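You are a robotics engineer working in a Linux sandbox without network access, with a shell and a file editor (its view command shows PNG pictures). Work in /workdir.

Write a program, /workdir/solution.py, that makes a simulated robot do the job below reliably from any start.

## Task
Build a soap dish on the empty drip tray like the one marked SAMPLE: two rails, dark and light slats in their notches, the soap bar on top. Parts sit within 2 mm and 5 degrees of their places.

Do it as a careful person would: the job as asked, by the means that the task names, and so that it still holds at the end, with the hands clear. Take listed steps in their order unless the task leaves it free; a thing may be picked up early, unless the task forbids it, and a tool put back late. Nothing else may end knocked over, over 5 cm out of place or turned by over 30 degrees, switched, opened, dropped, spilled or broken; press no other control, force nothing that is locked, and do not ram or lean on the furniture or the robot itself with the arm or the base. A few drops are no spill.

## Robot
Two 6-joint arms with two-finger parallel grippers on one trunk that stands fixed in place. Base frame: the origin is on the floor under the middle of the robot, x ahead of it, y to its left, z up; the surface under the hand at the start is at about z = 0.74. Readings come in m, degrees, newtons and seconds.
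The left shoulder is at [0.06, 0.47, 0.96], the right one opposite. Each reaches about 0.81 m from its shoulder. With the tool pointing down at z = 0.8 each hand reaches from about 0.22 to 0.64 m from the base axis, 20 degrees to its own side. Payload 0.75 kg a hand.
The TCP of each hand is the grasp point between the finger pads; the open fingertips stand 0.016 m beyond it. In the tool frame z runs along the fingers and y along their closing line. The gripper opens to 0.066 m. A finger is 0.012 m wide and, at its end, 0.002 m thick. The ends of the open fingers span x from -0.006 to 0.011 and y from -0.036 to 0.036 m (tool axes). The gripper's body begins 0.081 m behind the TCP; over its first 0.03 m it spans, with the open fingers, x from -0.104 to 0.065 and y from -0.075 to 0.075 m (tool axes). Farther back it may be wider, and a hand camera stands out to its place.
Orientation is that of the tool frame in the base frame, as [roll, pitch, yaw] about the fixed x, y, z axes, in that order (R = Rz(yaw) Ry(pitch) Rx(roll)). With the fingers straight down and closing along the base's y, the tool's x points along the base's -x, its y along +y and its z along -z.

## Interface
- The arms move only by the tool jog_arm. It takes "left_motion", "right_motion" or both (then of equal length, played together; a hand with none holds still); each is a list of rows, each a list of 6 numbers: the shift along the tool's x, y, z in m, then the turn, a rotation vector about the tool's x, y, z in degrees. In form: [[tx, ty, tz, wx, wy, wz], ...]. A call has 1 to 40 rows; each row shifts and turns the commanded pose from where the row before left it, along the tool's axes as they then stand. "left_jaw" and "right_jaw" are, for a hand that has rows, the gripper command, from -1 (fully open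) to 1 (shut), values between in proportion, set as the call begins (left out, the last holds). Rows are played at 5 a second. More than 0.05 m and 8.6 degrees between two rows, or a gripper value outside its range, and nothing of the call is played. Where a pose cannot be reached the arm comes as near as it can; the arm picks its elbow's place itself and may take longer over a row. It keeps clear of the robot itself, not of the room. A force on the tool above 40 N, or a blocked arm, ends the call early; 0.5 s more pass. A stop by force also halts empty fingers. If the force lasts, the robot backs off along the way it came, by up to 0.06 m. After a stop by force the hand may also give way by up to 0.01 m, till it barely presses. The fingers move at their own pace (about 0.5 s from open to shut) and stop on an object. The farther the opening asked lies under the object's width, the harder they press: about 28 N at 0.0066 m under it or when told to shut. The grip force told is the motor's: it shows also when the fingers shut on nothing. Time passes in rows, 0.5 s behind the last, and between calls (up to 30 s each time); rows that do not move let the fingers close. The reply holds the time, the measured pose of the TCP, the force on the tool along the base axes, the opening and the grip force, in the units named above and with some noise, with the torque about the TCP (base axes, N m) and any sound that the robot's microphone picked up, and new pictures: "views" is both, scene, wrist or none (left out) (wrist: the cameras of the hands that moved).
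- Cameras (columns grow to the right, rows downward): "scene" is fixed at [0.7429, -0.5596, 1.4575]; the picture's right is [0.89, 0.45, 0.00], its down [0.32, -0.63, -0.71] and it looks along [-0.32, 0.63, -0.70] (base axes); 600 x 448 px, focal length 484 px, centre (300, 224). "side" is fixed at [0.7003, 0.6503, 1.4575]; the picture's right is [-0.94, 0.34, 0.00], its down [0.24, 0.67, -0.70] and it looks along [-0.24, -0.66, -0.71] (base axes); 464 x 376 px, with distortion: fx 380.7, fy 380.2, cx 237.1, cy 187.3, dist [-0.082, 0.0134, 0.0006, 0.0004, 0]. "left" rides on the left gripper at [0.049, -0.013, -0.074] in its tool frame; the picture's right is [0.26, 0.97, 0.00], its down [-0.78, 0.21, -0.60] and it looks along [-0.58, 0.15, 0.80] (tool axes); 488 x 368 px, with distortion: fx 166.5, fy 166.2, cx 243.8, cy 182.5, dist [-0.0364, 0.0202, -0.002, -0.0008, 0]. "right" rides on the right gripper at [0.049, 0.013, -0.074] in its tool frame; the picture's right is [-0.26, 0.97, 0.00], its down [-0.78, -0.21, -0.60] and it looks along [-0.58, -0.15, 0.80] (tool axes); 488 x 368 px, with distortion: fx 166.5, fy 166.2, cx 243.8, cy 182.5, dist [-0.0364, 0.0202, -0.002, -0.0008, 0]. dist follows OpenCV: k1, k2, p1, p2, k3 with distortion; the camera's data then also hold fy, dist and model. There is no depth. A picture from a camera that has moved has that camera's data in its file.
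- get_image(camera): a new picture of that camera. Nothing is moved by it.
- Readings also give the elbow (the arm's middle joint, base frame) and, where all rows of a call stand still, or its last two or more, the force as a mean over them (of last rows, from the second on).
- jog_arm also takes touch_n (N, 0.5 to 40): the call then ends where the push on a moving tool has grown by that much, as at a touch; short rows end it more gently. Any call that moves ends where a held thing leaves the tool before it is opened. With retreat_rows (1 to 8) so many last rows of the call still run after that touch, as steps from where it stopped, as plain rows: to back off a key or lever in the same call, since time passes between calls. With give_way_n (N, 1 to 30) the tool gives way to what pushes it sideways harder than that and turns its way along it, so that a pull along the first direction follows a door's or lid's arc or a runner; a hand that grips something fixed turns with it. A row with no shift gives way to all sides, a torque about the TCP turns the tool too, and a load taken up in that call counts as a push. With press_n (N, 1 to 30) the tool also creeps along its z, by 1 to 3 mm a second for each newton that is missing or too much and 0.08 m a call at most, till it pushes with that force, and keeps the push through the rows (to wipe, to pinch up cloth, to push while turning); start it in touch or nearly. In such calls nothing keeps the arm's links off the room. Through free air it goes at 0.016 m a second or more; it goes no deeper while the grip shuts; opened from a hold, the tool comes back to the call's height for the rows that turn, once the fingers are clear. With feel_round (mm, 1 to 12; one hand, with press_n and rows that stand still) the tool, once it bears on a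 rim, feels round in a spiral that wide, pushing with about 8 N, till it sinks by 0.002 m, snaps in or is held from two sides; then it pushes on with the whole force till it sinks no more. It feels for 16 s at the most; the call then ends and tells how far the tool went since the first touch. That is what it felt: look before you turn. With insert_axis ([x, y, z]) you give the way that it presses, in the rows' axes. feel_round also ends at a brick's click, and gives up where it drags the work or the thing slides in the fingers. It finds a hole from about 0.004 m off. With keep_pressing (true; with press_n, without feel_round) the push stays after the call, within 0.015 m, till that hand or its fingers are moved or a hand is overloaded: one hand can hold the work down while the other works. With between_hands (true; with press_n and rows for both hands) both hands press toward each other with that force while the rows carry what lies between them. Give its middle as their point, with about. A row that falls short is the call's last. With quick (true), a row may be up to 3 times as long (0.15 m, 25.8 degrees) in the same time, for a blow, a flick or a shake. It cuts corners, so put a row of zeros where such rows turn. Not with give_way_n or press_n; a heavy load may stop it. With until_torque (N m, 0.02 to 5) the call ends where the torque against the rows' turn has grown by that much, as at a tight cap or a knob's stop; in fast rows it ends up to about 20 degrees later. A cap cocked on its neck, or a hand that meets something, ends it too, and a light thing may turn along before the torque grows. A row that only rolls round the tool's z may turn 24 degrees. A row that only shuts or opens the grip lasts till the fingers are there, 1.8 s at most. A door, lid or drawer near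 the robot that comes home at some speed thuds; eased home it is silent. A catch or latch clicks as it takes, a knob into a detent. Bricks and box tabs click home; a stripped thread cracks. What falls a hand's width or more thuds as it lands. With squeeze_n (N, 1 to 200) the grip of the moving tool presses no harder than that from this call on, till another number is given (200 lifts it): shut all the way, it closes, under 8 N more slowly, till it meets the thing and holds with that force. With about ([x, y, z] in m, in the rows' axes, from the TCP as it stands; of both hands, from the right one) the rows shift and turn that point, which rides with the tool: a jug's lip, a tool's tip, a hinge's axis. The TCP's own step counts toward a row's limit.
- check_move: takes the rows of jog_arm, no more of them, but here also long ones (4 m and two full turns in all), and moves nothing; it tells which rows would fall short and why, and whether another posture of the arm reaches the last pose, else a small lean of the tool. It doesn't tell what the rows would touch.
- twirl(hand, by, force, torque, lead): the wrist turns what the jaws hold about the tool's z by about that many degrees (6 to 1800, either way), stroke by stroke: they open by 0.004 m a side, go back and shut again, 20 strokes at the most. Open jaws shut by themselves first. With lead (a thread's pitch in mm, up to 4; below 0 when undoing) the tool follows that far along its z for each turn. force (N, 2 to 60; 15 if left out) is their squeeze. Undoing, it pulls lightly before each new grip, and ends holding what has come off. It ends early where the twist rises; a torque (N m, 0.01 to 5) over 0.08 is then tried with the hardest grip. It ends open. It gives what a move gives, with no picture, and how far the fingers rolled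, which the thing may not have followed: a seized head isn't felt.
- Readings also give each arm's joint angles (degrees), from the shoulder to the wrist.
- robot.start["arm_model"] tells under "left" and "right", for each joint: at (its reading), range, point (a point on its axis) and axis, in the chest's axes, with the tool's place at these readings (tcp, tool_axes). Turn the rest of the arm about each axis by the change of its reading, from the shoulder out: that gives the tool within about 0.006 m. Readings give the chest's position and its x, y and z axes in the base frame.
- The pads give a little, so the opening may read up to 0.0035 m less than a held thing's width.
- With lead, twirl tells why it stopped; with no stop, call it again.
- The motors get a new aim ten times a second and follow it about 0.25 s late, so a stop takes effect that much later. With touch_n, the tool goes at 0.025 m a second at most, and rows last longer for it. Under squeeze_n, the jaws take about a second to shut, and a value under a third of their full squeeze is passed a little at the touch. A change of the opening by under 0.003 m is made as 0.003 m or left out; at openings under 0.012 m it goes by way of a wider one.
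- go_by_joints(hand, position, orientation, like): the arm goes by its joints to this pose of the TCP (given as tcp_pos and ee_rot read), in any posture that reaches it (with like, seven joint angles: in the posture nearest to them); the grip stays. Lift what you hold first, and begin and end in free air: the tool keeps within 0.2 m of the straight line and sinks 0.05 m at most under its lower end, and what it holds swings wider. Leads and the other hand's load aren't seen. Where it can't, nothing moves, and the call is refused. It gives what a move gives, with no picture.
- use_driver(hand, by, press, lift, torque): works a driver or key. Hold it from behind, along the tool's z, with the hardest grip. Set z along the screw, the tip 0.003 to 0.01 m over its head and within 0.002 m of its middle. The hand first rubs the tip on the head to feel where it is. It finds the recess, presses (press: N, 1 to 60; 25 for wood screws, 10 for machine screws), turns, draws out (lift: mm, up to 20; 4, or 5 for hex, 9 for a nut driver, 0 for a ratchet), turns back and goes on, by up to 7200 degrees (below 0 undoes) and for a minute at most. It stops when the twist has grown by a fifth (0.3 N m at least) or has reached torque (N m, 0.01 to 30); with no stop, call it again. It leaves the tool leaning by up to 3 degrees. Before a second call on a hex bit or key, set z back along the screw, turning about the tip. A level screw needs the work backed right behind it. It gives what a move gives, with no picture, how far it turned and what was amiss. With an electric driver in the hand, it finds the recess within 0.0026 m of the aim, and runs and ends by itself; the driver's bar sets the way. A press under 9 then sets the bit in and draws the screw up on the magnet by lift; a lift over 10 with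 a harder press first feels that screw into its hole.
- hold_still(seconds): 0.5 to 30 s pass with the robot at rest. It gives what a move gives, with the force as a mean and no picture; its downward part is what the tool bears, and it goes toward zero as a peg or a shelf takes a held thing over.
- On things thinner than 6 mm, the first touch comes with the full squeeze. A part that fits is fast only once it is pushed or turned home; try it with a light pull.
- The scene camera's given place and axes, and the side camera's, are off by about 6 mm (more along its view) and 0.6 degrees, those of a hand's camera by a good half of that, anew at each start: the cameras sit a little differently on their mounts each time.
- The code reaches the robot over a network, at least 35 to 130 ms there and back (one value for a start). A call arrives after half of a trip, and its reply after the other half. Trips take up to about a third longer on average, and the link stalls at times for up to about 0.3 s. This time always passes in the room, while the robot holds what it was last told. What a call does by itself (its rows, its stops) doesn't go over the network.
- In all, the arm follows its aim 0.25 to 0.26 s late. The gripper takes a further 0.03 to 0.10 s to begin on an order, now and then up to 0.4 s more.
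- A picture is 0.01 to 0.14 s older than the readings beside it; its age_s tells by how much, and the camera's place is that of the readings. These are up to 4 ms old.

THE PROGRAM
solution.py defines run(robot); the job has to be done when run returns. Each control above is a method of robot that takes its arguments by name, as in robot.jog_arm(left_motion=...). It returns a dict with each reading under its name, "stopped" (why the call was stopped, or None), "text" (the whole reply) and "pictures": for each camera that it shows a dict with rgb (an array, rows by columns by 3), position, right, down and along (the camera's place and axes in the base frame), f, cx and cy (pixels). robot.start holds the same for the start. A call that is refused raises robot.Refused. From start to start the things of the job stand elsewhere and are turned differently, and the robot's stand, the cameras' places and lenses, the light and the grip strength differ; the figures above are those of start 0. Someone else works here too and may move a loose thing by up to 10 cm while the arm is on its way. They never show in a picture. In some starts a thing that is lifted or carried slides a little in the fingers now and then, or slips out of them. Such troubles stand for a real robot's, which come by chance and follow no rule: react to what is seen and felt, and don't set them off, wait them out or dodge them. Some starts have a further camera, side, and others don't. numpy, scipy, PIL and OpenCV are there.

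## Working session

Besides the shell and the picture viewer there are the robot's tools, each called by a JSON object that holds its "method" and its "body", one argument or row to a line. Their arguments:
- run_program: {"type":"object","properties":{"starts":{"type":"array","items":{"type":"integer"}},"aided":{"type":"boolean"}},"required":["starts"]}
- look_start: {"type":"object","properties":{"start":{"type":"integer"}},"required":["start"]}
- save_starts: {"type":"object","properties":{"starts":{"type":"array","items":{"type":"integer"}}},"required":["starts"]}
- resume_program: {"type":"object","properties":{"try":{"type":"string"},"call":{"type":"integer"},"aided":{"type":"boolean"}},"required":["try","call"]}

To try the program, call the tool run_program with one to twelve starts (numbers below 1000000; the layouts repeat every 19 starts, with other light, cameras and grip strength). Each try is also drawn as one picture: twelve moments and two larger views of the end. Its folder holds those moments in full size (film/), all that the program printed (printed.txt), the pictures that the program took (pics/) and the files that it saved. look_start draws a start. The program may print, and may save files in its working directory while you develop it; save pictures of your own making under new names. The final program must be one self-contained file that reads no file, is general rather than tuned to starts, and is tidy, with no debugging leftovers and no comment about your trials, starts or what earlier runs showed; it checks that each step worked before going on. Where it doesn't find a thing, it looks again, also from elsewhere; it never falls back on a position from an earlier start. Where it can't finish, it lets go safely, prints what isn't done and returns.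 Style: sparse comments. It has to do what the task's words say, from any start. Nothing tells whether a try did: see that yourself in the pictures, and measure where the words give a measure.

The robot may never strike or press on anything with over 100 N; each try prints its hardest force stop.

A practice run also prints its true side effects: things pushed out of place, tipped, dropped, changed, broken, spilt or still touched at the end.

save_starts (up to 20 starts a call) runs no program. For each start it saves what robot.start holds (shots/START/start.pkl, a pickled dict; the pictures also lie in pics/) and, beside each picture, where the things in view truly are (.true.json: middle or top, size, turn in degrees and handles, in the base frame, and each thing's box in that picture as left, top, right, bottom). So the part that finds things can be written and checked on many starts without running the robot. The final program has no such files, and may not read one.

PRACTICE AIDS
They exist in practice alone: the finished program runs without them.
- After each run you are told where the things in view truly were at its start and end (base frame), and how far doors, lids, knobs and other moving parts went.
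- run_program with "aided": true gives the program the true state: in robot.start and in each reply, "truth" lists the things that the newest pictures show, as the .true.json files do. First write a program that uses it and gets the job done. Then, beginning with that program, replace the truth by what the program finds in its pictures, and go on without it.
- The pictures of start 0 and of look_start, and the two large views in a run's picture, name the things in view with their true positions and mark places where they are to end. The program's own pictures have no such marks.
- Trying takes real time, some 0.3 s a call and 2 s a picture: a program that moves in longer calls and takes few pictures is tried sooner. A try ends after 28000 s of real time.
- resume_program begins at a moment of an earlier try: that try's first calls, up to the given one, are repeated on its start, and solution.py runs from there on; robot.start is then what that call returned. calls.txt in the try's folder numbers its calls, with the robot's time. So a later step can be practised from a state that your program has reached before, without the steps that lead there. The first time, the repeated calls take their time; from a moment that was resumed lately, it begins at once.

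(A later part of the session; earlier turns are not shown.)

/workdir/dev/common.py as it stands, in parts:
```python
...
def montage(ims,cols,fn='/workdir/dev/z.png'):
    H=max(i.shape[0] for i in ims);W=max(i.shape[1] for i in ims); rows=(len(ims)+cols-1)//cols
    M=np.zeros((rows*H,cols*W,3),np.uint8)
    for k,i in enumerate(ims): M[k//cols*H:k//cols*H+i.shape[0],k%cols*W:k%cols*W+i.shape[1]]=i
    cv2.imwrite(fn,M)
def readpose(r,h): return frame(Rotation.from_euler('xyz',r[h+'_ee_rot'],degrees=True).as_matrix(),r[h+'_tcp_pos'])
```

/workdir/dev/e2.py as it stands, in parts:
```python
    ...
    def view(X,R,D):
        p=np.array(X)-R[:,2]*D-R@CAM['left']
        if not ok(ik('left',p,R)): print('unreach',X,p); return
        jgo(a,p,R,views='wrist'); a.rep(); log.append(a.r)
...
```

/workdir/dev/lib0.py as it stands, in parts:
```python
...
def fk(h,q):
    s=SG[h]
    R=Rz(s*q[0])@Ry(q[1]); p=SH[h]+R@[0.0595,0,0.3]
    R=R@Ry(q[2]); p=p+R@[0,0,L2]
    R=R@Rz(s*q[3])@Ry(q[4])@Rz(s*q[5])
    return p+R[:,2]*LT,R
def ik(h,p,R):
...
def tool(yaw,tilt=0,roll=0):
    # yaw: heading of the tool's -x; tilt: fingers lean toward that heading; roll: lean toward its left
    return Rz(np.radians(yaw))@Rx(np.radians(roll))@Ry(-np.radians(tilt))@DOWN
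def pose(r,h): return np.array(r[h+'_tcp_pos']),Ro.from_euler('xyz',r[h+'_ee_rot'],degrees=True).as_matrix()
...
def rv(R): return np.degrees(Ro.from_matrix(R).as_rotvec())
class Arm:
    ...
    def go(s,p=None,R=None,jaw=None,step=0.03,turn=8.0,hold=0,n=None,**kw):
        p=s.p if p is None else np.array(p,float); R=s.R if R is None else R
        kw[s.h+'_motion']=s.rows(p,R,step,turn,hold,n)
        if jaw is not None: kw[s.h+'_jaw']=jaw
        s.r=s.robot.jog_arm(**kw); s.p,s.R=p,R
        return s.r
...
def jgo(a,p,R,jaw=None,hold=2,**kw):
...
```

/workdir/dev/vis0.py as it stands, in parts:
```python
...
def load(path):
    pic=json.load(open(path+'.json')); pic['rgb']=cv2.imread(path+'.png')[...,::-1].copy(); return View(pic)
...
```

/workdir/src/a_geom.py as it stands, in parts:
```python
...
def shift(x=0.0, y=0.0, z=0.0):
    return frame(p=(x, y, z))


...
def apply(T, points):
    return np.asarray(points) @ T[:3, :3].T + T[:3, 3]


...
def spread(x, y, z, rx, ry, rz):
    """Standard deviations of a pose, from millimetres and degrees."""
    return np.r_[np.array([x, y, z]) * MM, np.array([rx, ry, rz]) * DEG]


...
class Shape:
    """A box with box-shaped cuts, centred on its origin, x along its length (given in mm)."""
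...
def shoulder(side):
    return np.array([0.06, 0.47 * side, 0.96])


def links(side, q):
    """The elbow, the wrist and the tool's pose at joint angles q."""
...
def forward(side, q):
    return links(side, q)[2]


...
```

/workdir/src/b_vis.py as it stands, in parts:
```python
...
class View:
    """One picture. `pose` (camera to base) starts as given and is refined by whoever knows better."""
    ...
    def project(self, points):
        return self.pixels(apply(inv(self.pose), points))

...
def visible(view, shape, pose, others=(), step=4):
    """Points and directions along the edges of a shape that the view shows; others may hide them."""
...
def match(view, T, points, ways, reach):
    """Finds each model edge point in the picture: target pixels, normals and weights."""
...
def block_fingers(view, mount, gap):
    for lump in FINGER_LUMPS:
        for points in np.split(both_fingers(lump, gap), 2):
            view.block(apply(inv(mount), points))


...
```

View /workdir/dev/z.png

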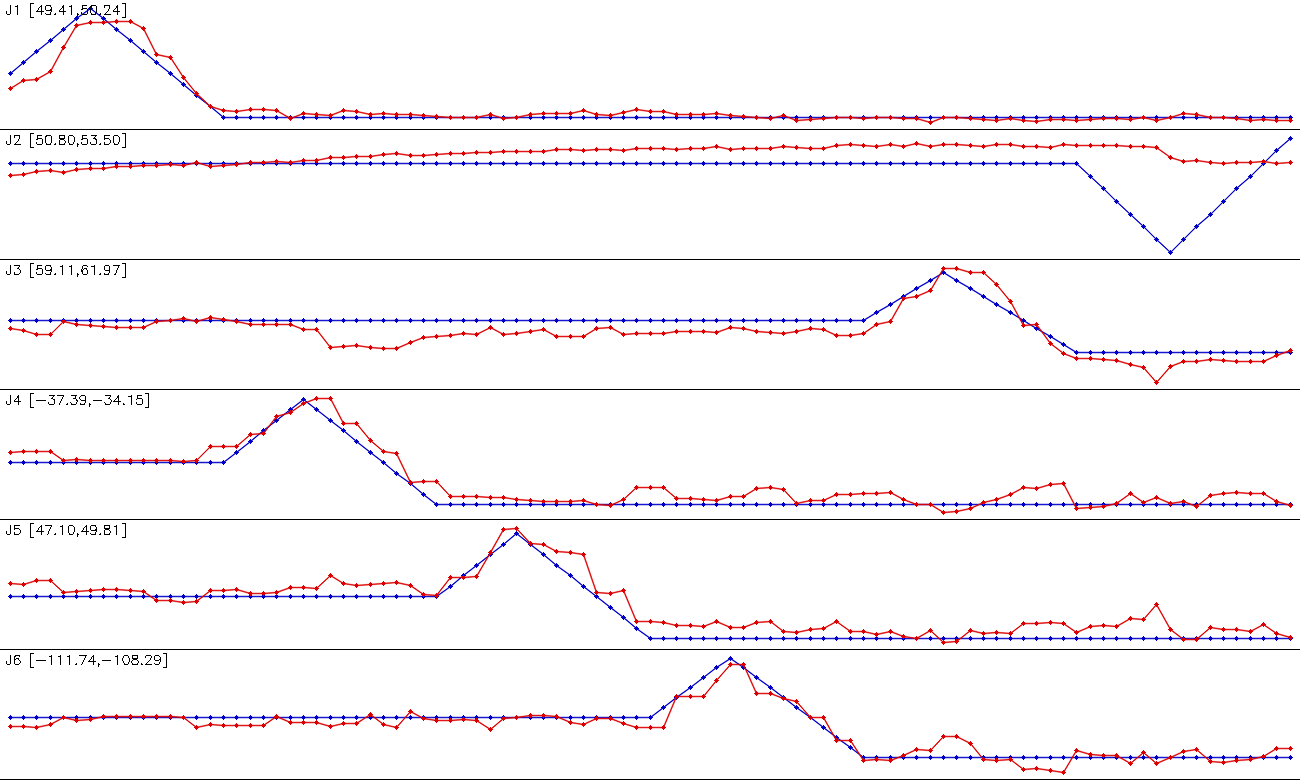

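```bash
cd /workdir && cat > dev/cal3.py <<'EOF'
exec(open('/workdir/dev/common.py').read())
def info(view,shape,pose,others):
    points,ways=visible(view,shape,pose,others)
    uv,n,w=match(view,inv(view.pose)@pose,points,ways,1.0)
    m=lambda x:((view.project(apply(pose@exp(x),points))-uv)*n).sum(1)
    r=m(np.zeros(6)); J=np.stack([(m(d)-r)/1e-5 for d in np.eye(6)*1e-5],1)
    w=w/(1+(r/.45)**2)/1.2**2
    return J.T*w@J
data=pickle.load(open('dev/cal1b.pkl','rb')); new={}
for s in range(3):
    l=pickle.load(open(f'runs/005_start{s}/log.pkl','rb'))
    for h in ('left','right'):
        L=[x for x in l if x['h']==h and x['tag']=='tray']; out=[]
        for x,(q,c,rd,ag,TC,M,W) in zip(L,data[s,h]):
            v=View(x['pictures'][h]); v.pose=np.eye(4); block_fingers(v,M,x[h+'_finger_gap'])
            I=info(v,TRAY,TC,[(SURROUND,TC@SURROUND_AT)])
            out.append((q,c,rd,ag,TC,M,W,I))
            if s==1 and h=='right': print(TC[:3,3]*1e3,'tilt',np.degrees(np.arccos(abs(TC[:3,2]@TC[:3,3])/np.linalg.norm(TC[:3,3]))).round(),np.sqrt(np.diag(np.linalg.inv(I)))*U)
        new[s,h]=out
pickle.dump(new,open('dev/cal3.pkl','wb'))
EOF
python dev/cal3.py
cat > dev/cal4.py <<'EOF'
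exec(open('/workdir/dev/common.py').read())
data=pickle.load(open('dev/cal3.pkl','rb'))
def grav(side,q):
    out=np.zeros(6)
    def U_(q):
        e,w,T=links(side,q); s=shoulder(side)
        return 0.8*(s[2]+e[2])/2+0.9*(e[2]+w[2])/2+0.3*w[2]+0.7*(T[2,3]-0.13*T[2,2]-0.02*T[2,0])
    for i in range(6):
        d=np.zeros(6); d[i]=1e-5; out[i]=-(U_(q+d)-U_(q-d))/2e-5*9.81
    return out
FL=spread(.3,.3,.3,.1,.1,.1)
for name,use in [('off',[0]),('off+flex',[0,1]),('off+flex+stick',[0,1,3]),('all',[0,1,2,3])]:
  print('=====',name)
  for (s,h),L in data.items():
    side=SIDE[h]; L=[x for x in L if x[3]>0.7]
    G=np.array([grav(side,x[0]) for x in L]); Q=np.array([x[0] for x in L]); C=np.array([x[1] for x in L])
    RD=[inv(forward(side,x[0]))@x[2] for x in L]
    WH=[np.linalg.inv(np.linalg.cholesky(np.linalg.inv(x[7])+np.diag(FL**2))) for x in L]
    def res(x,raw=False):
        off,flex,gain,stick,mt,base,tr=x[:6],x[6:12],x[12:18],x[18:24],x[24:30],x[30:36],x[36:39]
        r=[]
        B=shift(*shoulder(side))@exp(base)@shift(*-shoulder(side))
        for k,(q,c,rd,ag,TC,M,W,I) in enumerate(L):
            qq=q+off+(flex*G[k] if 1 in use else 0)+(gain*(q-Q.mean(0)) if 2 in use else 0)+(stick*np.tanh((c-q)/(0.1*DEG)) if 3 in use else 0)
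            T=B@forward(side,qq)@RD[k]@exp(mt)@M@TC
            Wt=W@exp([tr[0],tr[1],0,0,0,tr[2]])
            e=log(inv(T)@Wt); r.append(e if raw else WH[k]@e)
        if raw: return np.array(r)
        r=np.concatenate(r)
        return np.r_[r,off/(3*DEG),flex/(1*DEG),gain/0.05,stick/DEG,mt/spread(.7,.7,.7,.4,.4,.4),base/spread(.3,.3,.3,.05,.05,.05),tr/[.6e-3,.6e-3,.4*DEG]]
    f=least_squares(res,np.zeros(39),loss='cauchy',x_scale=1e-2,max_nfev=30); x=f.x
    R=res(x,True)*U
    print(s,h,len(L),'cost %.0f'%f.cost,'mad',1.48*np.median(abs(R),0),'off',x[:6]/DEG,'flex',x[6:12]/DEG if 1 in use else '','gain',x[12:18]*100 if 2 in use else '','stick',x[18:24]/DEG if 3 in use else '')
    if name=='off+flex': print('     mt',x[24:30]*U,'base',x[30:36]*U)
EOF
python dev/cal4.py
```

```text
[ -4.72 -80.18 218.09] tilt 21.0 [0.35 0.32 0.74 0.69 0.93 0.35]
[ 78.01 -89.3  179.82] tilt 10.0 [0.48 0.18 0.71 0.9  0.96 0.28]
[ 67.24 -96.87 123.17] tilt 28.0 [0.23 0.31 0.65 0.47 0.43 0.22]
[  75.1  -124.61  197.27] tilt 17.0 [0.65 0.38 1.21 0.9  1.1  0.36]
[  62.27 -119.87  157.81] tilt 40.0 [0.54 1.57 1.92 0.9  0.76 0.63]
[-15.23 -73.65 224.56] tilt 42.0 [0.47 0.82 0.85 0.44 0.8  0.64]
[ 79.77 -83.83 136.53] tilt 34.0 [0.38 0.48 0.69 0.39 0.58 0.39]
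[  -6.45 -118.63  198.42] tilt 26.0 [0.3  0.14 0.74 0.86 0.53 0.15]
[ -7.58 -71.05 183.08] tilt 38.0 [0.23 0.41 0.52 0.39 0.53 0.31]
[-29.17 -45.53 238.91] tilt 58.0 [0.67 2.07 1.34 0.53 0.65 0.8 ]
[  1.62 -81.55 213.78] tilt 38.0 [0.47 0.6  0.99 0.64 0.56 0.3 ]
[ 89.81 -79.21 196.53] tilt 58.0 [1.07 0.69 0.79 0.45 0.32 0.27]
[ 13.04 -58.32 151.87] tilt 39.0 [0.12 0.34 0.45 0.41 0.34 0.22]
[ -1.6  -93.18 234.37] tilt 36.0 [0.69 0.46 1.22 1.01 0.59 0.27]
[  5.26 -76.12 207.07] tilt 42.0 [0.53 0.46 0.86 0.68 0.41 0.22]
[ 51.33 -70.09 127.73] tilt 43.0 [0.19 0.08 0.25 0.38 0.33 0.14]
[ 31.75 -69.21 224.73] tilt 36.0 [0.55 0.42 1.01 0.89 0.52 0.25]
[-57.1  -35.2  195.82] tilt 47.0 [0.47 0.67 0.83 0.59 0.43 0.26]
[  6.71 -65.3  211.85] tilt 27.0 [0.18 0.38 0.82 0.71 0.65 0.28]
[  6.86 -64.24 196.44] tilt 15.0 [0.37 0.18 0.64 0.73 0.74 0.24]
[-64.89 -85.48 183.13] tilt 24.0 [0.31 0.13 0.58 0.96 0.46 0.18]
[ 70.01 -74.37 176.27] tilt 10.0 [0.35 0.15 0.6  0.82 0.79 0.22]
===== off
0 left 20 cost 37 mad [0.48 0.37 1.52 0.97 0.55 0.11] off [-1.45  0.   -0.05  3.7   0.62  1.79] flex  gain  stick 
0 right 22 cost 34 mad [0.44 0.6  0.84 0.62 0.32 0.15] off [-0.57 -0.02 -0.35  1.26  1.58 -1.48] flex  gain  stick 
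1 left 22 cost 45 mad [0.94 0.47 0.95 0.58 0.63 0.18] off [-0.76 -0.29  0.14  1.77  0.87  2.49] flex  gain  stick 
1 right 22 cost 61 mad [0.53 0.61 1.   0.72 0.65 0.26] off [-0.24 -0.21 -0.19  0.13  1.05 -5.75] flex  gain  stick 
2 left 22 cost 44 mad [0.96 0.98 1.36 0.76 0.6  0.19] off [-0.29  0.01 -0.44  0.8   2.23  2.58] flex  gain  stick 
2 right 22 cost 32 mad [0.47 0.42 0.61 0.65 0.4  0.1 ] off [ 0.6  -0.04 -0.04 -1.72 -0.08 -1.19] flex  gain  stick 
===== off+flex
0 left 20 cost 35 mad [0.65 0.35 1.37 1.16 0.36 0.11] off [-1.4  -0.62  0.62  3.76  0.62  1.87] flex [ 0.    0.03 -0.12  0.48  0.19 -0.35] gain  stick 
     mt [-0.44 -0.2  -0.2   0.04 -0.29 -0.03] base [ 0.02 -0.    0.02 -0.03  0.04  0.  ]
0 right 22 cost 33 mad [0.44 0.49 0.88 0.66 0.33 0.16] off [-0.63 -0.15 -0.02  1.26  1.61 -1.49] flex [-0.    0.02 -0.11  0.07  0.11 -0.1 ] gain  stick 
     mt [-0.35  0.09  0.31 -0.14 -0.13 -0.03] base [ 0.08  0.06 -0.02  0.03  0.04 -0.  ]
1 left 22 cost 45 mad [1.04 0.41 0.91 0.6  0.6  0.18] off [-0.74 -0.38  0.22  1.78  0.89  2.49] flex [ 0.    0.01 -0.01  0.21 -0.04 -0.23] gain  stick 
     mt [-0.32  0.09 -0.16  0.13 -0.2  -0.03] base [ 0.06 -0.05 -0.    0.01 -0.01  0.  ]
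1 right 22 cost 59 mad [0.44 0.65 1.31 0.74 0.68 0.32] off [-0.23  0.03  0.16  0.2   1.18 -5.79] flex [-0.   -0.   -0.17 -0.44 -0.02 -0.31] gain  stick 
     mt [-0.21 -0.08 -1.77 -0.11 -0.19 -0.03] base [ 0.05  0.03  0.05 -0.62 -0.01 -0.  ]
2 left 22 cost 42 mad [1.15 0.93 1.23 0.71 0.57 0.17] off [-0.36 -0.02 -0.37  0.85  2.29  2.46] flex [ 0.    0.02 -0.06 -0.41  0.12 -0.44] gain  stick 
     mt [-0.06  0.18 -0.33  0.09 -0.16 -0.03] base [ 0.03 -0.01  0.01 -0.02  0.02  0.  ]
2 right 22 cost 31 mad [0.41 0.4  0.66 0.65 0.38 0.09] off [ 0.6  -0.02  0.04 -1.72 -0.04 -1.2 ] flex [-0.    0.   -0.03 -0.12 -0.27 -0.23] gain  stick 
     mt [-0.1   0.11 -0.51 -0.12 -0.01 -0.03] base [-0.03 -0.02  0.04  0.    0.01  0.  ]
===== off+flex+stick
0 left 20 cost 35 mad [0.78 0.38 1.5  0.98 0.54 0.16] off [-1.46 -0.21  0.28  3.71  0.59  1.78] flex [ 0.    0.01 -0.04  0.64  0.16 -0.7 ] gain  stick [-0.    0.02  0.01  0.01  0.01  0.02]
0 right 22 cost 33 mad [0.49 0.54 0.91 0.68 0.33 0.15] off [-0.62 -0.2   0.02  1.24  1.6  -1.47] flex [ 0.    0.02 -0.11  0.09  0.27 -0.18] gain  stick [-0.   -0.02  0.   -0.04  0.03 -0.  ]
1 left 22 cost 44 mad [0.75 0.45 0.84 0.56 0.6  0.21] off [-0.77 -0.31  0.37  1.75  0.81  2.5 ] flex [ 0.    0.   -0.06  0.36  0.43 -0.4 ] gain  stick [0.   0.01 0.01 0.06 0.05 0.03]
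1 right 22 cost 56 mad [0.46 0.77 1.38 0.74 0.6  0.31] off [-0.24  0.22 -0.14  0.2   1.17 -5.78] flex [-0.   -0.02 -0.13 -0.41  0.04  0.11] gain  stick [ 0.   -0.01  0.   -0.05 -0.08 -0.14]
2 left 22 cost 40 mad [1.15 0.73 1.37 0.74 0.54 0.17] off [-0.39  0.06 -0.29  0.85  2.16  2.51] flex [-0.    0.01 -0.07 -0.34  0.37 -0.74] gain  stick [-0.01  0.04 -0.03 -0.04 -0.02  0.06]
2 right 22 cost 30 mad [0.36 0.48 0.67 0.62 0.41 0.07] off [ 0.6  -0.04  0.01 -1.67 -0.08 -1.16] flex [-0.    0.   -0.02 -0.02 -0.17 -0.24] gain  stick [-0.   -0.01 -0.02  0.06 -0.03 -0.03]
===== all
0 left 20 cost 50 mad [0.42 0.54 2.2  1.36 0.48 0.32] off [-1.28 -0.    0.04  3.69  0.29  0.96] flex [-0.   -0.02  0.04 -0.14 -0.05 -0.01] gain [-0.48  0.11 -0.25  0.22  0.05  0.09] stick [ 0.02  0.    0.    0.08 -0.03  0.09]
0 right 22 cost 32 mad [0.42 0.44 0.87 0.55 0.31 0.17] off [-0.54  0.06 -0.58  1.26  1.77 -1.5 ] flex [-0.   -0.02  0.06 -0.42 -0.11 -0.03] gain [ 0.36  0.61  0.41 -0.41  0.16  0.01] stick [-0.01 -0.02 -0.   -0.06  0.02  0.  ]
1 left 22 cost 42 mad [0.78 0.33 1.09 0.5  0.58 0.19] off [-0.73  0.41 -0.16  1.73  0.93  2.51] flex [-0.   -0.08  0.11  0.15 -0.23  0.07] gain [ 0.3   0.28 -0.38 -0.25 -0.66 -0.05] stick [0.   0.01 0.02 0.07 0.05 0.11]
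1 right 22 cost 56 mad [0.65 0.8  1.36 0.81 0.65 0.31] off [-0.37 -0.26  1.76  0.15  0.81 -5.61] flex [ 0.    0.04 -0.46  0.11  0.48  0.26] gain [ 0.12 -1.08 -0.93  0.15 -0.22 -0.12] stick [ 0.01 -0.01 -0.01 -0.01 -0.14 -0.07]
2 left 22 cost 38 mad [0.82 0.64 1.11 0.63 0.55 0.16] off [-0.21  0.24  0.32  0.81  2.09  2.75] flex [ 0.   -0.04 -0.07 -0.33  0.98 -1.27] gain [-0.3   0.32 -0.12 -0.26  0.57  0.04] stick [-0.   -0.02 -0.03 -0.04  0.2   0.05]
2 right 22 cost 30 mad [0.32 0.39 0.76 0.61 0.4  0.07] off [ 0.6  -0.11  0.5  -1.66 -0.11 -1.17] flex [ 0.    0.01 -0.11  0.05 -0.08 -0.16] gain [ 0.07 -0.2  -0.26  0.04 -0.14 -0.04] stick [-0.   -0.01 -0.02  0.06 -0.03 -0.03]
```

```bash
cd /workdir && cat > /tmp/a.py <<'EOF'
exec(open('/workdir/dev/common.py').read())
# bias of tcp reading
for s in range(2):
    l=pickle.load(open(f'runs/005_start{s}/log.pkl','rb'))
    for h in ('left','right'):
        E=np.array([readpose(x,h)[:3,3]-forward(SIDE[h],np.radians(np.array(x[h+'_joint angles'])[[0,1,3,4,5,6]]))[:3,3] for x in l if x['h']==h]); print(s,h,E.mean(0)*1e3,E.std(0)*1e3)
boxes=[((-104,-30,-150),(-20,30,-96)),((-25,-75,-111),(25,75,-81)),((35,-25,-110),(65,25,-70))]
ims=[]
for s in range(19):
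    r=pickle.load(open(f'shots/{s}/start.pkl','rb'))
    for c in ('scene','side'):
        v=View(r['pictures'][c])
        for h in ('left','right'):
            T=readpose(r,h); uv=v.project(apply(T,[[0,0,-0.08]]))[0]
            if not((uv>70).all() and (uv<v.size-70).all()): continue
            sc=3; im=(255*(v.rgb[...,::-1]/255.)**0.45).astype(np.uint8); im=cv2.resize(im,None,fx=sc,fy=sc,interpolation=cv2.INTER_CUBIC)
            for lo,hi in boxes:
                lo=np.array(lo);hi=np.array(hi); sh=Shape(hi-lo)
                for e in sh.edges:
                    p=v.project(apply(T,e+(lo+hi)/2*MM))*sc+1; cv2.line(im,tuple(p[0].astype(int)),tuple(p[1].astype(int)),(0,0,255),1)
            x,y=(uv*sc).astype(int); ims.append(im[y-210:y+210,x-210:x+210]); print(s,c,h)
montage(ims[:12],4)
EOF
python /tmp/a.py
```

```text
0 left [ 0.05 -0.1   0.02] [0.27 0.3  0.35]
0 right [0.09 0.   0.07] [0.31 0.26 0.4 ]
1 left [0.08 0.03 0.1 ] [0.32 0.21 0.42]
1 right [ 0.04  0.05 -0.14] [0.26 0.24 0.34]
0 scene right
0 side left
1 scene right
1 side left
1 side right
2 side right
3 scene right
3 side left
4 side left
4 side right
5 scene left
5 scene right
5 side right
6 scene right
6 side left
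7 scene left
7 side left
7 side right
8 scene left
8 side right
9 scene right
9 side left
10 scene right
10 side left
10 side right
11 scene left
11 scene right
11 side left
11 side right
12 scene right
12 side left
13 scene right
13 side left
13 side right
14 scene left
15 scene right
15 side left
15 side right
16 scene right
16 side left
17 scene right
17 side left
18 scene left
18 side right
```

View /workdir/dev/z.png

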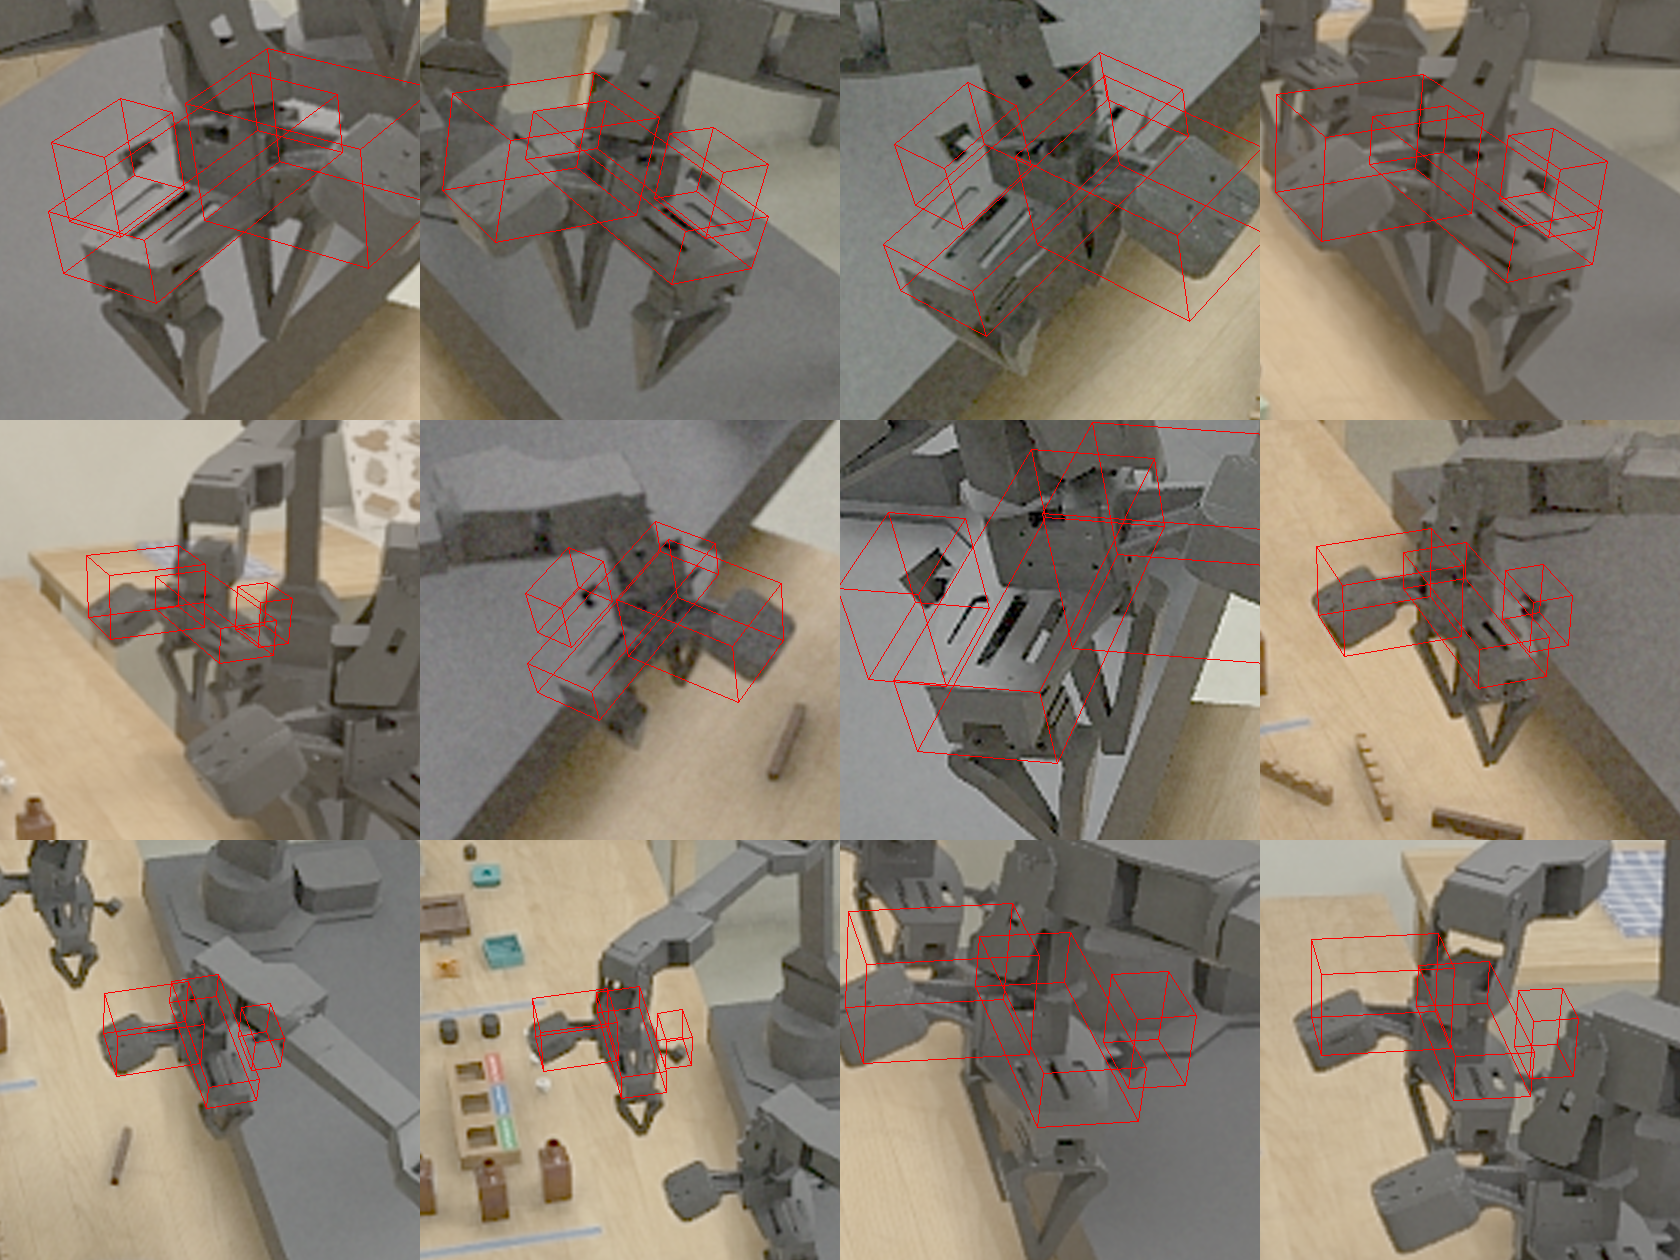

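```bash
cd /workdir && cat > /tmp/a.py <<'EOF'
exec(open('/workdir/dev/common.py').read())
ims=[]
for s in (0,4,9):
    r=pickle.load(open(f'shots/{s}/start.pkl','rb'))
    for c in ('scene','side'):
        v=View(r['pictures'][c]); im=(255*(v.rgb[...,::-1]/255.)**0.55).astype(np.uint8).copy()
        for x,z,col in ((0.2,0.833,(0,0,255)),(0.2,0.793,(0,255,255)),(0.2,0.74,(0,255,0))):
            P=v.project(np.array([[x,y,z] for y in np.arange(-.6,.61,.05)]))
            for p in P: cv2.circle(im,tuple(p.astype(int)),1,col,-1)
        ims.append(im)
montage(ims,3)
EOF
python /tmp/a.py
```

```text
(no output)
```

View /workdir/dev/z.png

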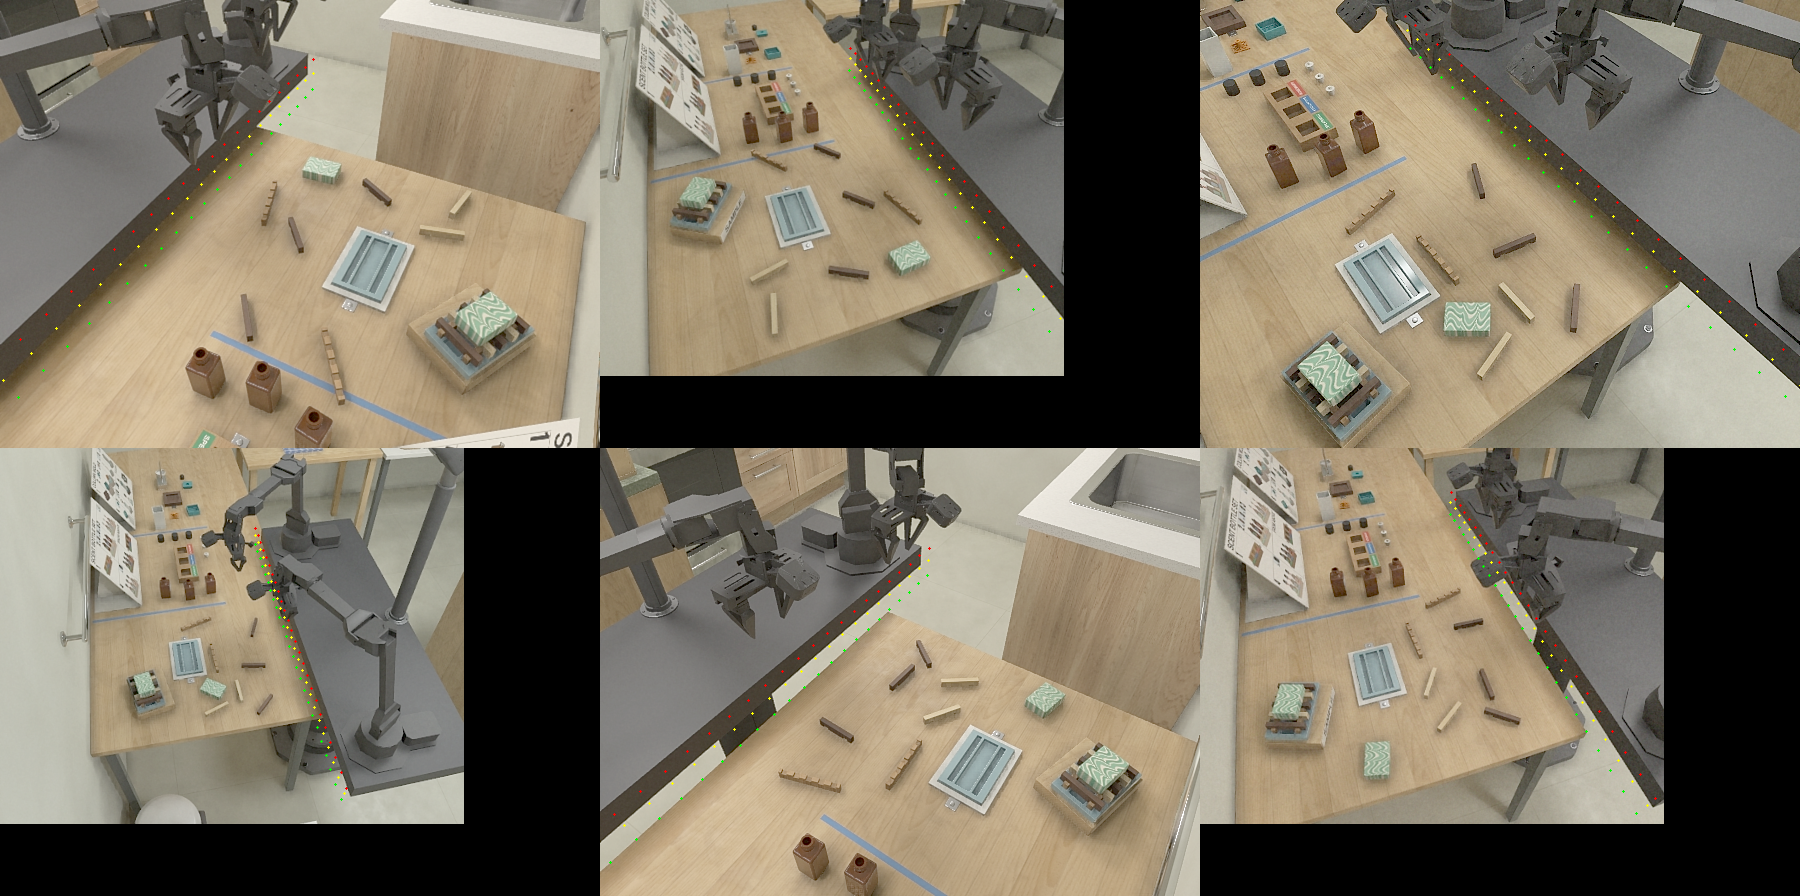

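```bash
cd /workdir
cat > dev/e5.py <<'EOF'
def run(robot):
    import pickle
    a=Arm(robot,'left'); b=Arm(robot,'right'); log=[]
    jgo(b,[0.30,-0.40,1.0],tool(0))
    R=tool(180,-35); P=np.array([0.53,0.05,0.83])
    jgo(a,[0.45,0.15,0.92],R)
    jgo(a,P+[0,0,.03],R)
    rng=np.random.default_rng(0)
    def rec(tag,tp):
        p,Rr=pose(a.r,'left'); q=ik('left',p,Rr); c=ik('left',a.p,a.R)
        print(tag,'err',((p-tp)*1e3).round(1),'rot',rv(Rr@R.T).round(1),'c-q',np.degrees(c-q).round(2),'F',a.r['left_ft_force'])
    # A: cartesian integrator while descending
    for k in range(5):
        tp=P+np.r_[rng.uniform(-.01,.01,2),0.02]
        a.go(tp+[0,0,.05],R,hold=1); a.go(tp,R,hold=2,step=0.015); rec('A0',tp)
        for i in range(5):
            p,Rr=pose(a.r,'left'); e=tp-p; dR=Ro.from_rotvec(0.7*np.radians(rv(R@Rr.T))).as_matrix()
            tp=tp-[0,0,.004]
            a.go(a.p+0.8*e-[0,0,.004],dR@a.R,hold=2); rec('A%d'%(i+1),tp)
    # B: backlash inverse
    lag=np.radians([[-.15,-2.2,-.3,-.6,-.8,-.3],[.2,.2,.6,0,0,.4]])
    for k in range(5):
        tp=P+np.r_[rng.uniform(-.01,.01,2),0.02]
        a.go(tp+[0,0,.05],R,hold=1); a.go(tp,R,hold=2,step=0.015); rec('B0',tp)
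        for i in range(5):
            tp=tp-[0,0,.004*(i<3)]
            q=ik('left',*pose(a.r,'left')); qt=ik('left',tp,R); d=qt-q; o=ik('left',a.p,a.R)-q
            mv=abs(d)>np.radians([.03,.04,.05,.1,.1,.2]); up=(d>0).astype(int); J=np.arange(6)
            o=np.where(mv,lag[up,J],o)
            a.go(*fk('left',qt+o),hold=2); rec('B%d'%(i+1),tp)
            q2=ik('left',*pose(a.r,'left'))
            lag[up,J]+=mv*0.6*(qt-q2)
        print('lag',np.degrees(lag).round(2).tolist())
EOF
cat dev/lib0.py dev/e5.py > solution.py
```

```text
(no output)
```

{"method": "run_program", "body": {
  "starts": [0]
}}

```text
start 0: the program ran to its end; ended at 111 s after 74 calls; force stops 0; side effects: none; picture: runs/006_start0/film.png
truly, at the start (base frame, m): notched rail middle [0.331, 0.098, 0.75], turned -72.0 degrees; notched rail middle [0.608, -0.191, 0.75], turned -53.0 degrees; dark slat middle [0.439, -0.175, 0.749], turned -52.0 degrees; light slat middle [0.7, 0.274, 0.749], turned -101.0 degrees; dark slat middle [0.425, 0.038, 0.749], turned -49.0 degrees; light slat middle [0.687, 0.174, 0.749], turned 15.0 degrees; dark slat middle [0.526, 0.232, 0.749], turned -30.0 degrees; spearmint soap bar middle [0.388, 0.244, 0.752], turned 6.0 degrees; rosemary scent bottle middle [0.448, -0.305, 0.788], turned -87.0 degrees; spearmint scent bottle middle [0.538, -0.285, 0.788], turned -86.0 degrees; drip tray middle [0.588, 0.03, 0.748], turned -90.0 degrees; eucalyptus scent bottle middle [0.633, -0.315, 0.788], turned -96.0 degrees
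truly, at the end (base frame, m): notched rail middle [0.331, 0.098, 0.75], turned -72.0 degrees; notched rail middle [0.608, -0.191, 0.75], turned -53.0 degrees; dark slat middle [0.439, -0.175, 0.749], turned -52.0 degrees; light slat middle [0.7, 0.274, 0.749], turned -101.0 degrees; dark slat middle [0.425, 0.038, 0.749], turned -49.0 degrees; light slat middle [0.687, 0.174, 0.749], turned 15.0 degrees; dark slat middle [0.526, 0.232, 0.749], turned -30.0 degrees; spearmint soap bar middle [0.388, 0.244, 0.752], turned 6.0 degrees; drip tray middle [0.588, 0.03, 0.748], turned -90.0 degrees; rosemary scent bottle middle [0.448, -0.305, 0.788], turned -87.0 degrees; sample soap dish middle [0.791, -0.044, 0.786], turned -121.0 degrees; spearmint scent bottle middle [0.538, -0.285, 0.788], turned -86.0 degrees; eucalyptus scent bottle middle [0.633, -0.315, 0.788], turned -96.0 degrees
.22 -0.27  0.24] F [1.6, -2.6, 3.3]
B4 err [-1.   0.2 -0.5] rot [ 0.2 -0.1  0.2] c-q [-0.11  0.44 -0.22 -0.09 -0.24 -0.17] F [-9.4, 11.3, 1.2]
B5 err [ 0.3 -1.3 -0.7] rot [-0.2 -0.1 -0.2] c-q [-0.21  0.3  -0.06 -0.1  -0.12 -0.13] F [-3.2, 4.6, 2.3]
lag [[-0.2, -2.2, -0.1, -0.24, -0.24, -0.14], [-0.05, 0.44, 0.33, -0.11, -0.16, 0.21]]
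B0 err [-0.8 -0.9  7.6] rot [-0.5 -0.1 -0. ] c-q [-0.05  0.86 -0.19 -0.36 -0.16  0.22] F [1.7, -2.6, 3.7]
B1 err [ 1.1 -0.3  3.1] rot [-0.4 -0.  -0.1] c-q [-0.04  0.71 -0.08 -0.63 -0.12  0.57] F [1.0, -0.2, 2.9]
B2 err [ 0.2  2.4 -2.4] rot [0.2 0.2 0.1] c-q [ 0.11  0.61 -0.08 -0.46 -0.04  0.45] F [-1.4, 2.3, 2.7]
B3 err [-0.4  3.1 -3.6] rot [0.5 0.3 0.2] c-q [ 0.16  0.5  -0.51 -0.35 -0.23  0.33] F [-8.8, 11.9, 2.9]
B4 err [-0.2 -0.   0.6] rot [ 0.  -0.1  0.3] c-q [ 0.04 -2.21 -0.25  0.08 -0.4  -0.06] F [0.5, 0.2, -4.6]
B5 err [ 0.3 -1.6  2.9] rot [-0.5 -0.4  0.1] c-q [-0.19 -1.96  0.02  0.23 -0.01 -0.6 ] F [11.6, -14.1, -2.3]
lag [[-0.16, -2.2, -0.29, -0.4, -0.13, -0.41], [0.07, 0.54, 0.04, 0.14, -0.16, 0.37]]
B0 err [-2.5 -1.9  6. ] rot [-0.6 -0.4 -0.1] c-q [-0.29  0.97 -0.83  0.22  0.38 -0.55] F [0.9, -2.5, 3.1]
B1 err [-3.4  0.1 -1.9] rot [ 0.1  0.4 -0.1] c-q [-0.32  0.83 -1.06  0.01  0.55 -0.47] F [-8.2, 9.8, 2.0]
B2 err [-0.8 -0.3 -0.5] rot [ 0.2 -0.2  0.3] c-q [-0.46  0.58 -0.69  0.08 -0.39 -0.28] F [-9.6, 10.6, 2.7]
B3 err [-0.8 -0.1 -0.4] rot [ 0.2  0.1 -0.1] c-q [-0.45  0.62  0.04  0.1  -0.42 -0.32] F [1.5, -1.7, 3.9]
B4 err [-0.5  0.4 -0.9] rot [ 0.2  0.2 -0.1] c-q [-0.42  0.54  0.08 -0.05 -0.54  0.01] F [-4.8, 5.1, 1.8]
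B5 err [0.2 0.7 2.5] rot [-0.4 -0.2  0.1] c-q [-0.33 -1.68 -0.52 -0.   -0.04 -0.38] F [9.5, -11.8, -3.6]
lag [[-0.42, -1.89, -0.71, -0.04, -0.21, -0.37], [0.07, 0.62, 0.04, 0.12, -0.16, -0.23]]
B0 err [-0.5 -2.7  6.1] rot [-0.5 -0.2  0.1] c-q [-0.18  0.37  0.43 -0.24 -0.34  0.03] F [1.2, -2.0, 3.3]
B1 err [ 1.5  1.4 -0.6] rot [ 0.2 -0.  -0.1] c-q [-0.22  0.55  0.06 -0.03 -0.14  0.06] F [1.8, -3.0, 4.2]
B2 err [-1.2  0.5 -0.7] rot [0.2 0.  0.2] c-q [-0.05  0.64 -0.2   0.21 -0.31 -0.48] F [-1.1, 1.4, 3.0]
B3 err [1.4 0.2 0.2] rot [-0.2  0.  -0.2] c-q [-0.11  0.63 -0.7   0.02  0.06 -0.1 ] F [-5.8, 8.4, 3.3]
B4 err [ 0.6 -0.8 -0.4] rot [-0.2 -0.  -0.2] c-q [ 0.07  0.55 -0.63 -0.05  0.16 -0.16] F [-6.7, 10.3, 2.2]
B5 err [-1.3 -0.1 -0.3] rot [-0.  -0.1 -0.1] c-q [-0.08 -1.68 -0.62  0.28  0.31 -0.48] F [8.5, -9.7, -3.9]
lag [[-0.18, -1.76, -0.7, 0.18, -0.06, -0.37], [-0.03, 0.62, -0.41, 0.12, 0.2, -0.22]]
```

```bash
cd /workdir && cat runs/006_start0/printed.txt | head -48; head -12 runs/006_start0/calls.txt
```

```text
A0 err [ 1.5 -0.1  5.8] rot [-0.4 -0.2  0.2] c-q [ 0.11  0.4   0.3  -0.2  -0.25  0.11] F [2.7, -2.3, 2.7]
A1 err [0.6 0.6 1.2] rot [-0.4 -0.1  0.2] c-q [ 0.2   0.61 -0.11 -0.17  0.12 -0.21] F [2.5, -1.0, 3.9]
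A2 err [-1.6  0.5 -2.9] rot [ 0.2  0.3 -0. ] c-q [ 0.1   0.45 -0.3  -0.25  0.   -0.1 ] F [-6.6, 9.8, 2.2]
A3 err [-1.3 -0.2 -2. ] rot [ 0.4  0.4 -0. ] c-q [ 0.01  0.17  0.08 -0.49 -0.51  0.22] F [-9.3, 11.2, 1.2]
A4 err [-0.9 -0.8 -0.2] rot [ 0.2  0.3 -0. ] c-q [-0.07  0.05  0.44 -0.75 -0.89  0.5 ] F [-8.3, 9.8, 1.7]
A5 err [ 2.3 -1.8  2.6] rot [-0.2 -0.7  0.2] c-q [-0.15 -0.13  1.01 -0.03 -0.87 -0.12] F [2.0, -3.1, 3.2]
A0 err [ 0.7 -1.6  6.4] rot [-0.5 -0.   0.3] c-q [ 0.01  0.26  0.78 -0.55 -0.62  0.3 ] F [2.3, -1.4, 3.2]
A1 err [ 0.1 -0.7  1.2] rot [-0.2 -0.2 -0.1] c-q [-0.03  0.38  0.45 -0.32 -0.24  0.12] F [1.1, -2.8, 2.4]
A2 err [-1.1  0.5  0. ] rot [-0.2 -0.1 -0.3] c-q [-0.03  0.85 -0.52 -0.18  0.46 -0.08] F [1.0, -2.4, 2.3]
A3 err [-0.5  2.1 -4.4] rot [0.8 0.3 0.2] c-q [-0.05  0.24 -0.09 -0.07 -0.34  0.06] F [-9.6, 12.0, 1.4]
A4 err [ 0.7 -1.  -0.4] rot [0.2 0.1 0. ] c-q [-0.06 -0.05  0.58 -0.3  -0.58  0.34] F [1.5, -0.8, 1.9]
A5 err [ 0.8 -1.2  1.7] rot [ 0.1 -0.1 -0.2] c-q [-0.08 -0.06  0.91 -0.35 -0.69  0.73] F [1.6, -3.7, 3.1]
A0 err [ 1.  -2.5  6.2] rot [-0.6 -0.2 -0.1] c-q [-0.01  0.28  0.62 -0.44 -0.19  0.42] F [2.2, -2.2, 4.2]
A1 err [ 0.3 -0.5  1.7] rot [-0.  -0.   0.1] c-q [-0.03  0.19  0.93 -0.5  -0.6   0.52] F [1.5, -1.3, 2.9]
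A2 err [ 0.2 -0.3  0.3] rot [ 0.1 -0.   0.1] c-q [-0.05  0.1   1.09 -0.5  -0.75  0.57] F [1.5, -1.6, 3.7]
A3 err [ 0.4 -0.2  1. ] rot [ 0.1 -0.1  0.1] c-q [-0.07  0.11  1.24 -0.42 -0.9   0.57] F [1.3, -2.3, 3.3]
A4 err [-0.6  0.6  0. ] rot [ 0.1 -0.1  0.3] c-q [-0.13  0.23  0.94 -0.15 -0.93  0.1 ] F [1.8, -2.4, 3.0]
A5 err [-0.8 -1.1 -0.5] rot [-0.3 -0.1 -0.3] c-q [-0.15  0.42  0.44 -0.17 -0.18  0.09] F [1.0, -1.9, 3.7]
A0 err [ 1.5 -1.1  6.2] rot [-0.4 -0.1  0.1] c-q [ 0.08  0.27  0.68 -0.46 -0.46  0.44] F [0.7, -1.3, 3.5]
A1 err [ 0.8 -0.3  1.1] rot [-0.4 -0.2  0.2] c-q [ 0.11  0.33  0.47 -0.28 -0.13 -0.02] F [1.7, -2.4, 4.0]
A2 err [-0.5  0.5 -2.2] rot [0.3 0.1 0. ] c-q [ 0.05  0.09  0.53 -0.19 -0.39  0.08] F [-4.4, 4.8, 3.0]
A3 err [ 0.1 -0.2  0.8] rot [ 0.2 -0.  -0.1] c-q [ 0.02  0.1   0.74 -0.24 -0.62  0.38] F [-0.7, 1.8, 3.8]
A4 err [-0.5 -0.8  1. ] rot [-0.2 -0.   0.1] c-q [-0.04  0.22  0.69 -0.32 -0.59  0.18] F [2.0, -3.3, 3.6]
A5 err [-0.4 -0.9  0.1] rot [-0.1  0.1  0. ] c-q [-0.09  0.13  0.89 -0.5  -0.72  0.27] F [0.2, -0.6, 3.9]
A0 err [-0.6 -1.   6.4] rot [-0.4 -0.2 -0.1] c-q [-0.07  0.72 -0.17 -0.19 -0.06  0.14] F [2.9, -2.4, 4.1]
A1 err [ 0.  -1.3  1.4] rot [-0.4 -0.2 -0.1] c-q [-0.1   0.74 -0.24 -0.13  0.27 -0.06] F [0.4, -0.9, 3.3]
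A2 err [-0.2 -0.  -0.9] rot [ 0.3 -0.  -0.2] c-q [-0.15  0.53 -0.06 -0.03 -0.02  0.2 ] F [-0.6, 2.7, 1.9]
A3 err [-0.5  0.7 -1.5] rot [0.3 0.2 0.2] c-q [-0.18  0.35  0.11 -0.08 -0.42  0.11] F [-4.5, 4.7, 3.0]
A4 err [ 0.2 -1.4 -0.2] rot [-0.2 -0.  -0.1] c-q [-0.18  0.29  0.23 -0.22 -0.11  0.14] F [1.8, -1.1, 2.5]
A5 err [ 0.  -1.3  1.6] rot [-0.3 -0.1 -0.1] c-q [-0.21  0.46  0.2  -0.29  0.05  0.16] F [1.7, -2.2, 2.3]
B0 err [ 0.1 -1.6  5.7] rot [-0.4 -0.1  0. ] c-q [-0.04  0.36  0.38 -0.33 -0.31  0.24] F [1.7, -2.1, 3.0]
B1 err [ 1.2 -1.8  0. ] rot [-0.3 -0.1 -0.1] c-q [-0.12 -0.08  1.11 -0.77 -0.62  0.55] F [1.6, -1.9, 2.8]
B2 err [-0.5 -1.5  1.6] rot [-0.2 -0.2  0.1] c-q [ 0.04 -0.04  1.06 -0.55 -0.78  0.19] F [2.1, -2.4, 3.5]
B3 err [-1.3 -0.8 -0.4] rot [-0.2 -0.2 -0.1] c-q [-0.28  0.27  0.37 -0.22 -0.24 -0.31] F [0.8, -2.9, 2.9]
B4 err [-0.4 -1.   0.6] rot [ 0.2 -0.1 -0.3] c-q [-0.33  0.15 -0.18  0.09 -0.07 -0.07] F [-9.9, 10.9, 1.6]
B5 err [-1.5  0.9 -2.7] rot [0.2 0.3 0.3] c-q [-0.35  0.06  0.39  0.06 -0.24 -0.03] F [-6.9, 9.0, 1.9]
lag [[-0.32, -2.2, -0.23, -0.61, -0.44, -0.16], [0.1, 0.16, 0.48, 0.05, -0.04, 0.1]]
B0 err [-1.2 -1.5  6.1] rot [-0.6 -0.2  0.2] c-q [-0.16  0.69 -0.22 -0.09 -0.07 -0.36] F [1.9, -1.9, 2.7]
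B1 err [1.1 1.2 3.6] rot [ 0.2 -0.3 -0.2] c-q [-0.23  0.59 -0.46 -0.36 -0.45 -0.1 ] F [-8.1, 9.2, 1.9]
B2 err [ 0.2 -0.1  0.3] rot [ 0.4 -0.2 -0.1] c-q [ 0.    0.28  0.02 -0.01 -0.75  0.19] F [-6.9, 9.1, 2.9]
B3 err [0.5 0.3 0.3] rot [-0.3  0.1 -0. ] c-q [-0.13  0.51  0.23 -0.22 -0.27  0.24] F [1.6, -2.6, 3.3]
B4 err [-1.   0.2 -0.5] rot [ 0.2 -0.1  0.2] c-q [-0.11  0.44 -0.22 -0.09 -0.24 -0.17] F [-9.4, 11.3, 1.2]
B5 err [ 0.3 -1.3 -0.7] rot [-0.2 -0.1 -0.2] c-q [-0.21  0.3  -0.06 -0.1  -0.12 -0.13] F [-3.2, 4.6, 2.3]
lag [[-0.2, -2.2, -0.1, -0.24, -0.24, -0.14], [-0.05, 0.44, 0.33, -0.11, -0.16, 0.21]]
B0 err [-0.8 -0.9  7.6] rot [-0.5 -0.1 -0. ] c-q [-0.05  0.86 -0.19 -0.36 -0.16  0.22] F [1.7, -2.6, 3.7]
B1 err [ 1.1 -0.3  3.1] rot [-0.4 -0.  -0.1] c-q [-0.04  0.71 -0.08 -0.63 -0.12  0.57] F [1.0, -0.2, 2.9]
B2 err [ 0.2  2.4 -2.4] rot [0.2 0.2 0.1] c-q [ 0.11  0.61 -0.08 -0.46 -0.04  0.45] F [-1.4, 2.3, 2.7]
B3 err [-0.4  3.1 -3.6] rot [0.5 0.3 0.2] c-q [ 0.16  0.5  -0.51 -0.35 -0.23  0.33] F [-8.8, 11.9, 2.9]
1 4.4 s jog_arm
2 13.0 s jog_arm
3 14.2 s jog_arm
4 17.4 s jog_arm
5 18.7 s jog_arm
6 20.5 s jog_arm
7 21.7 s jog_arm
8 22.9 s jog_arm
9 24.1 s jog_arm
10 25.3 s jog_arm
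11 26.6 s jog_arm
12 28.0 s jog_arm
```

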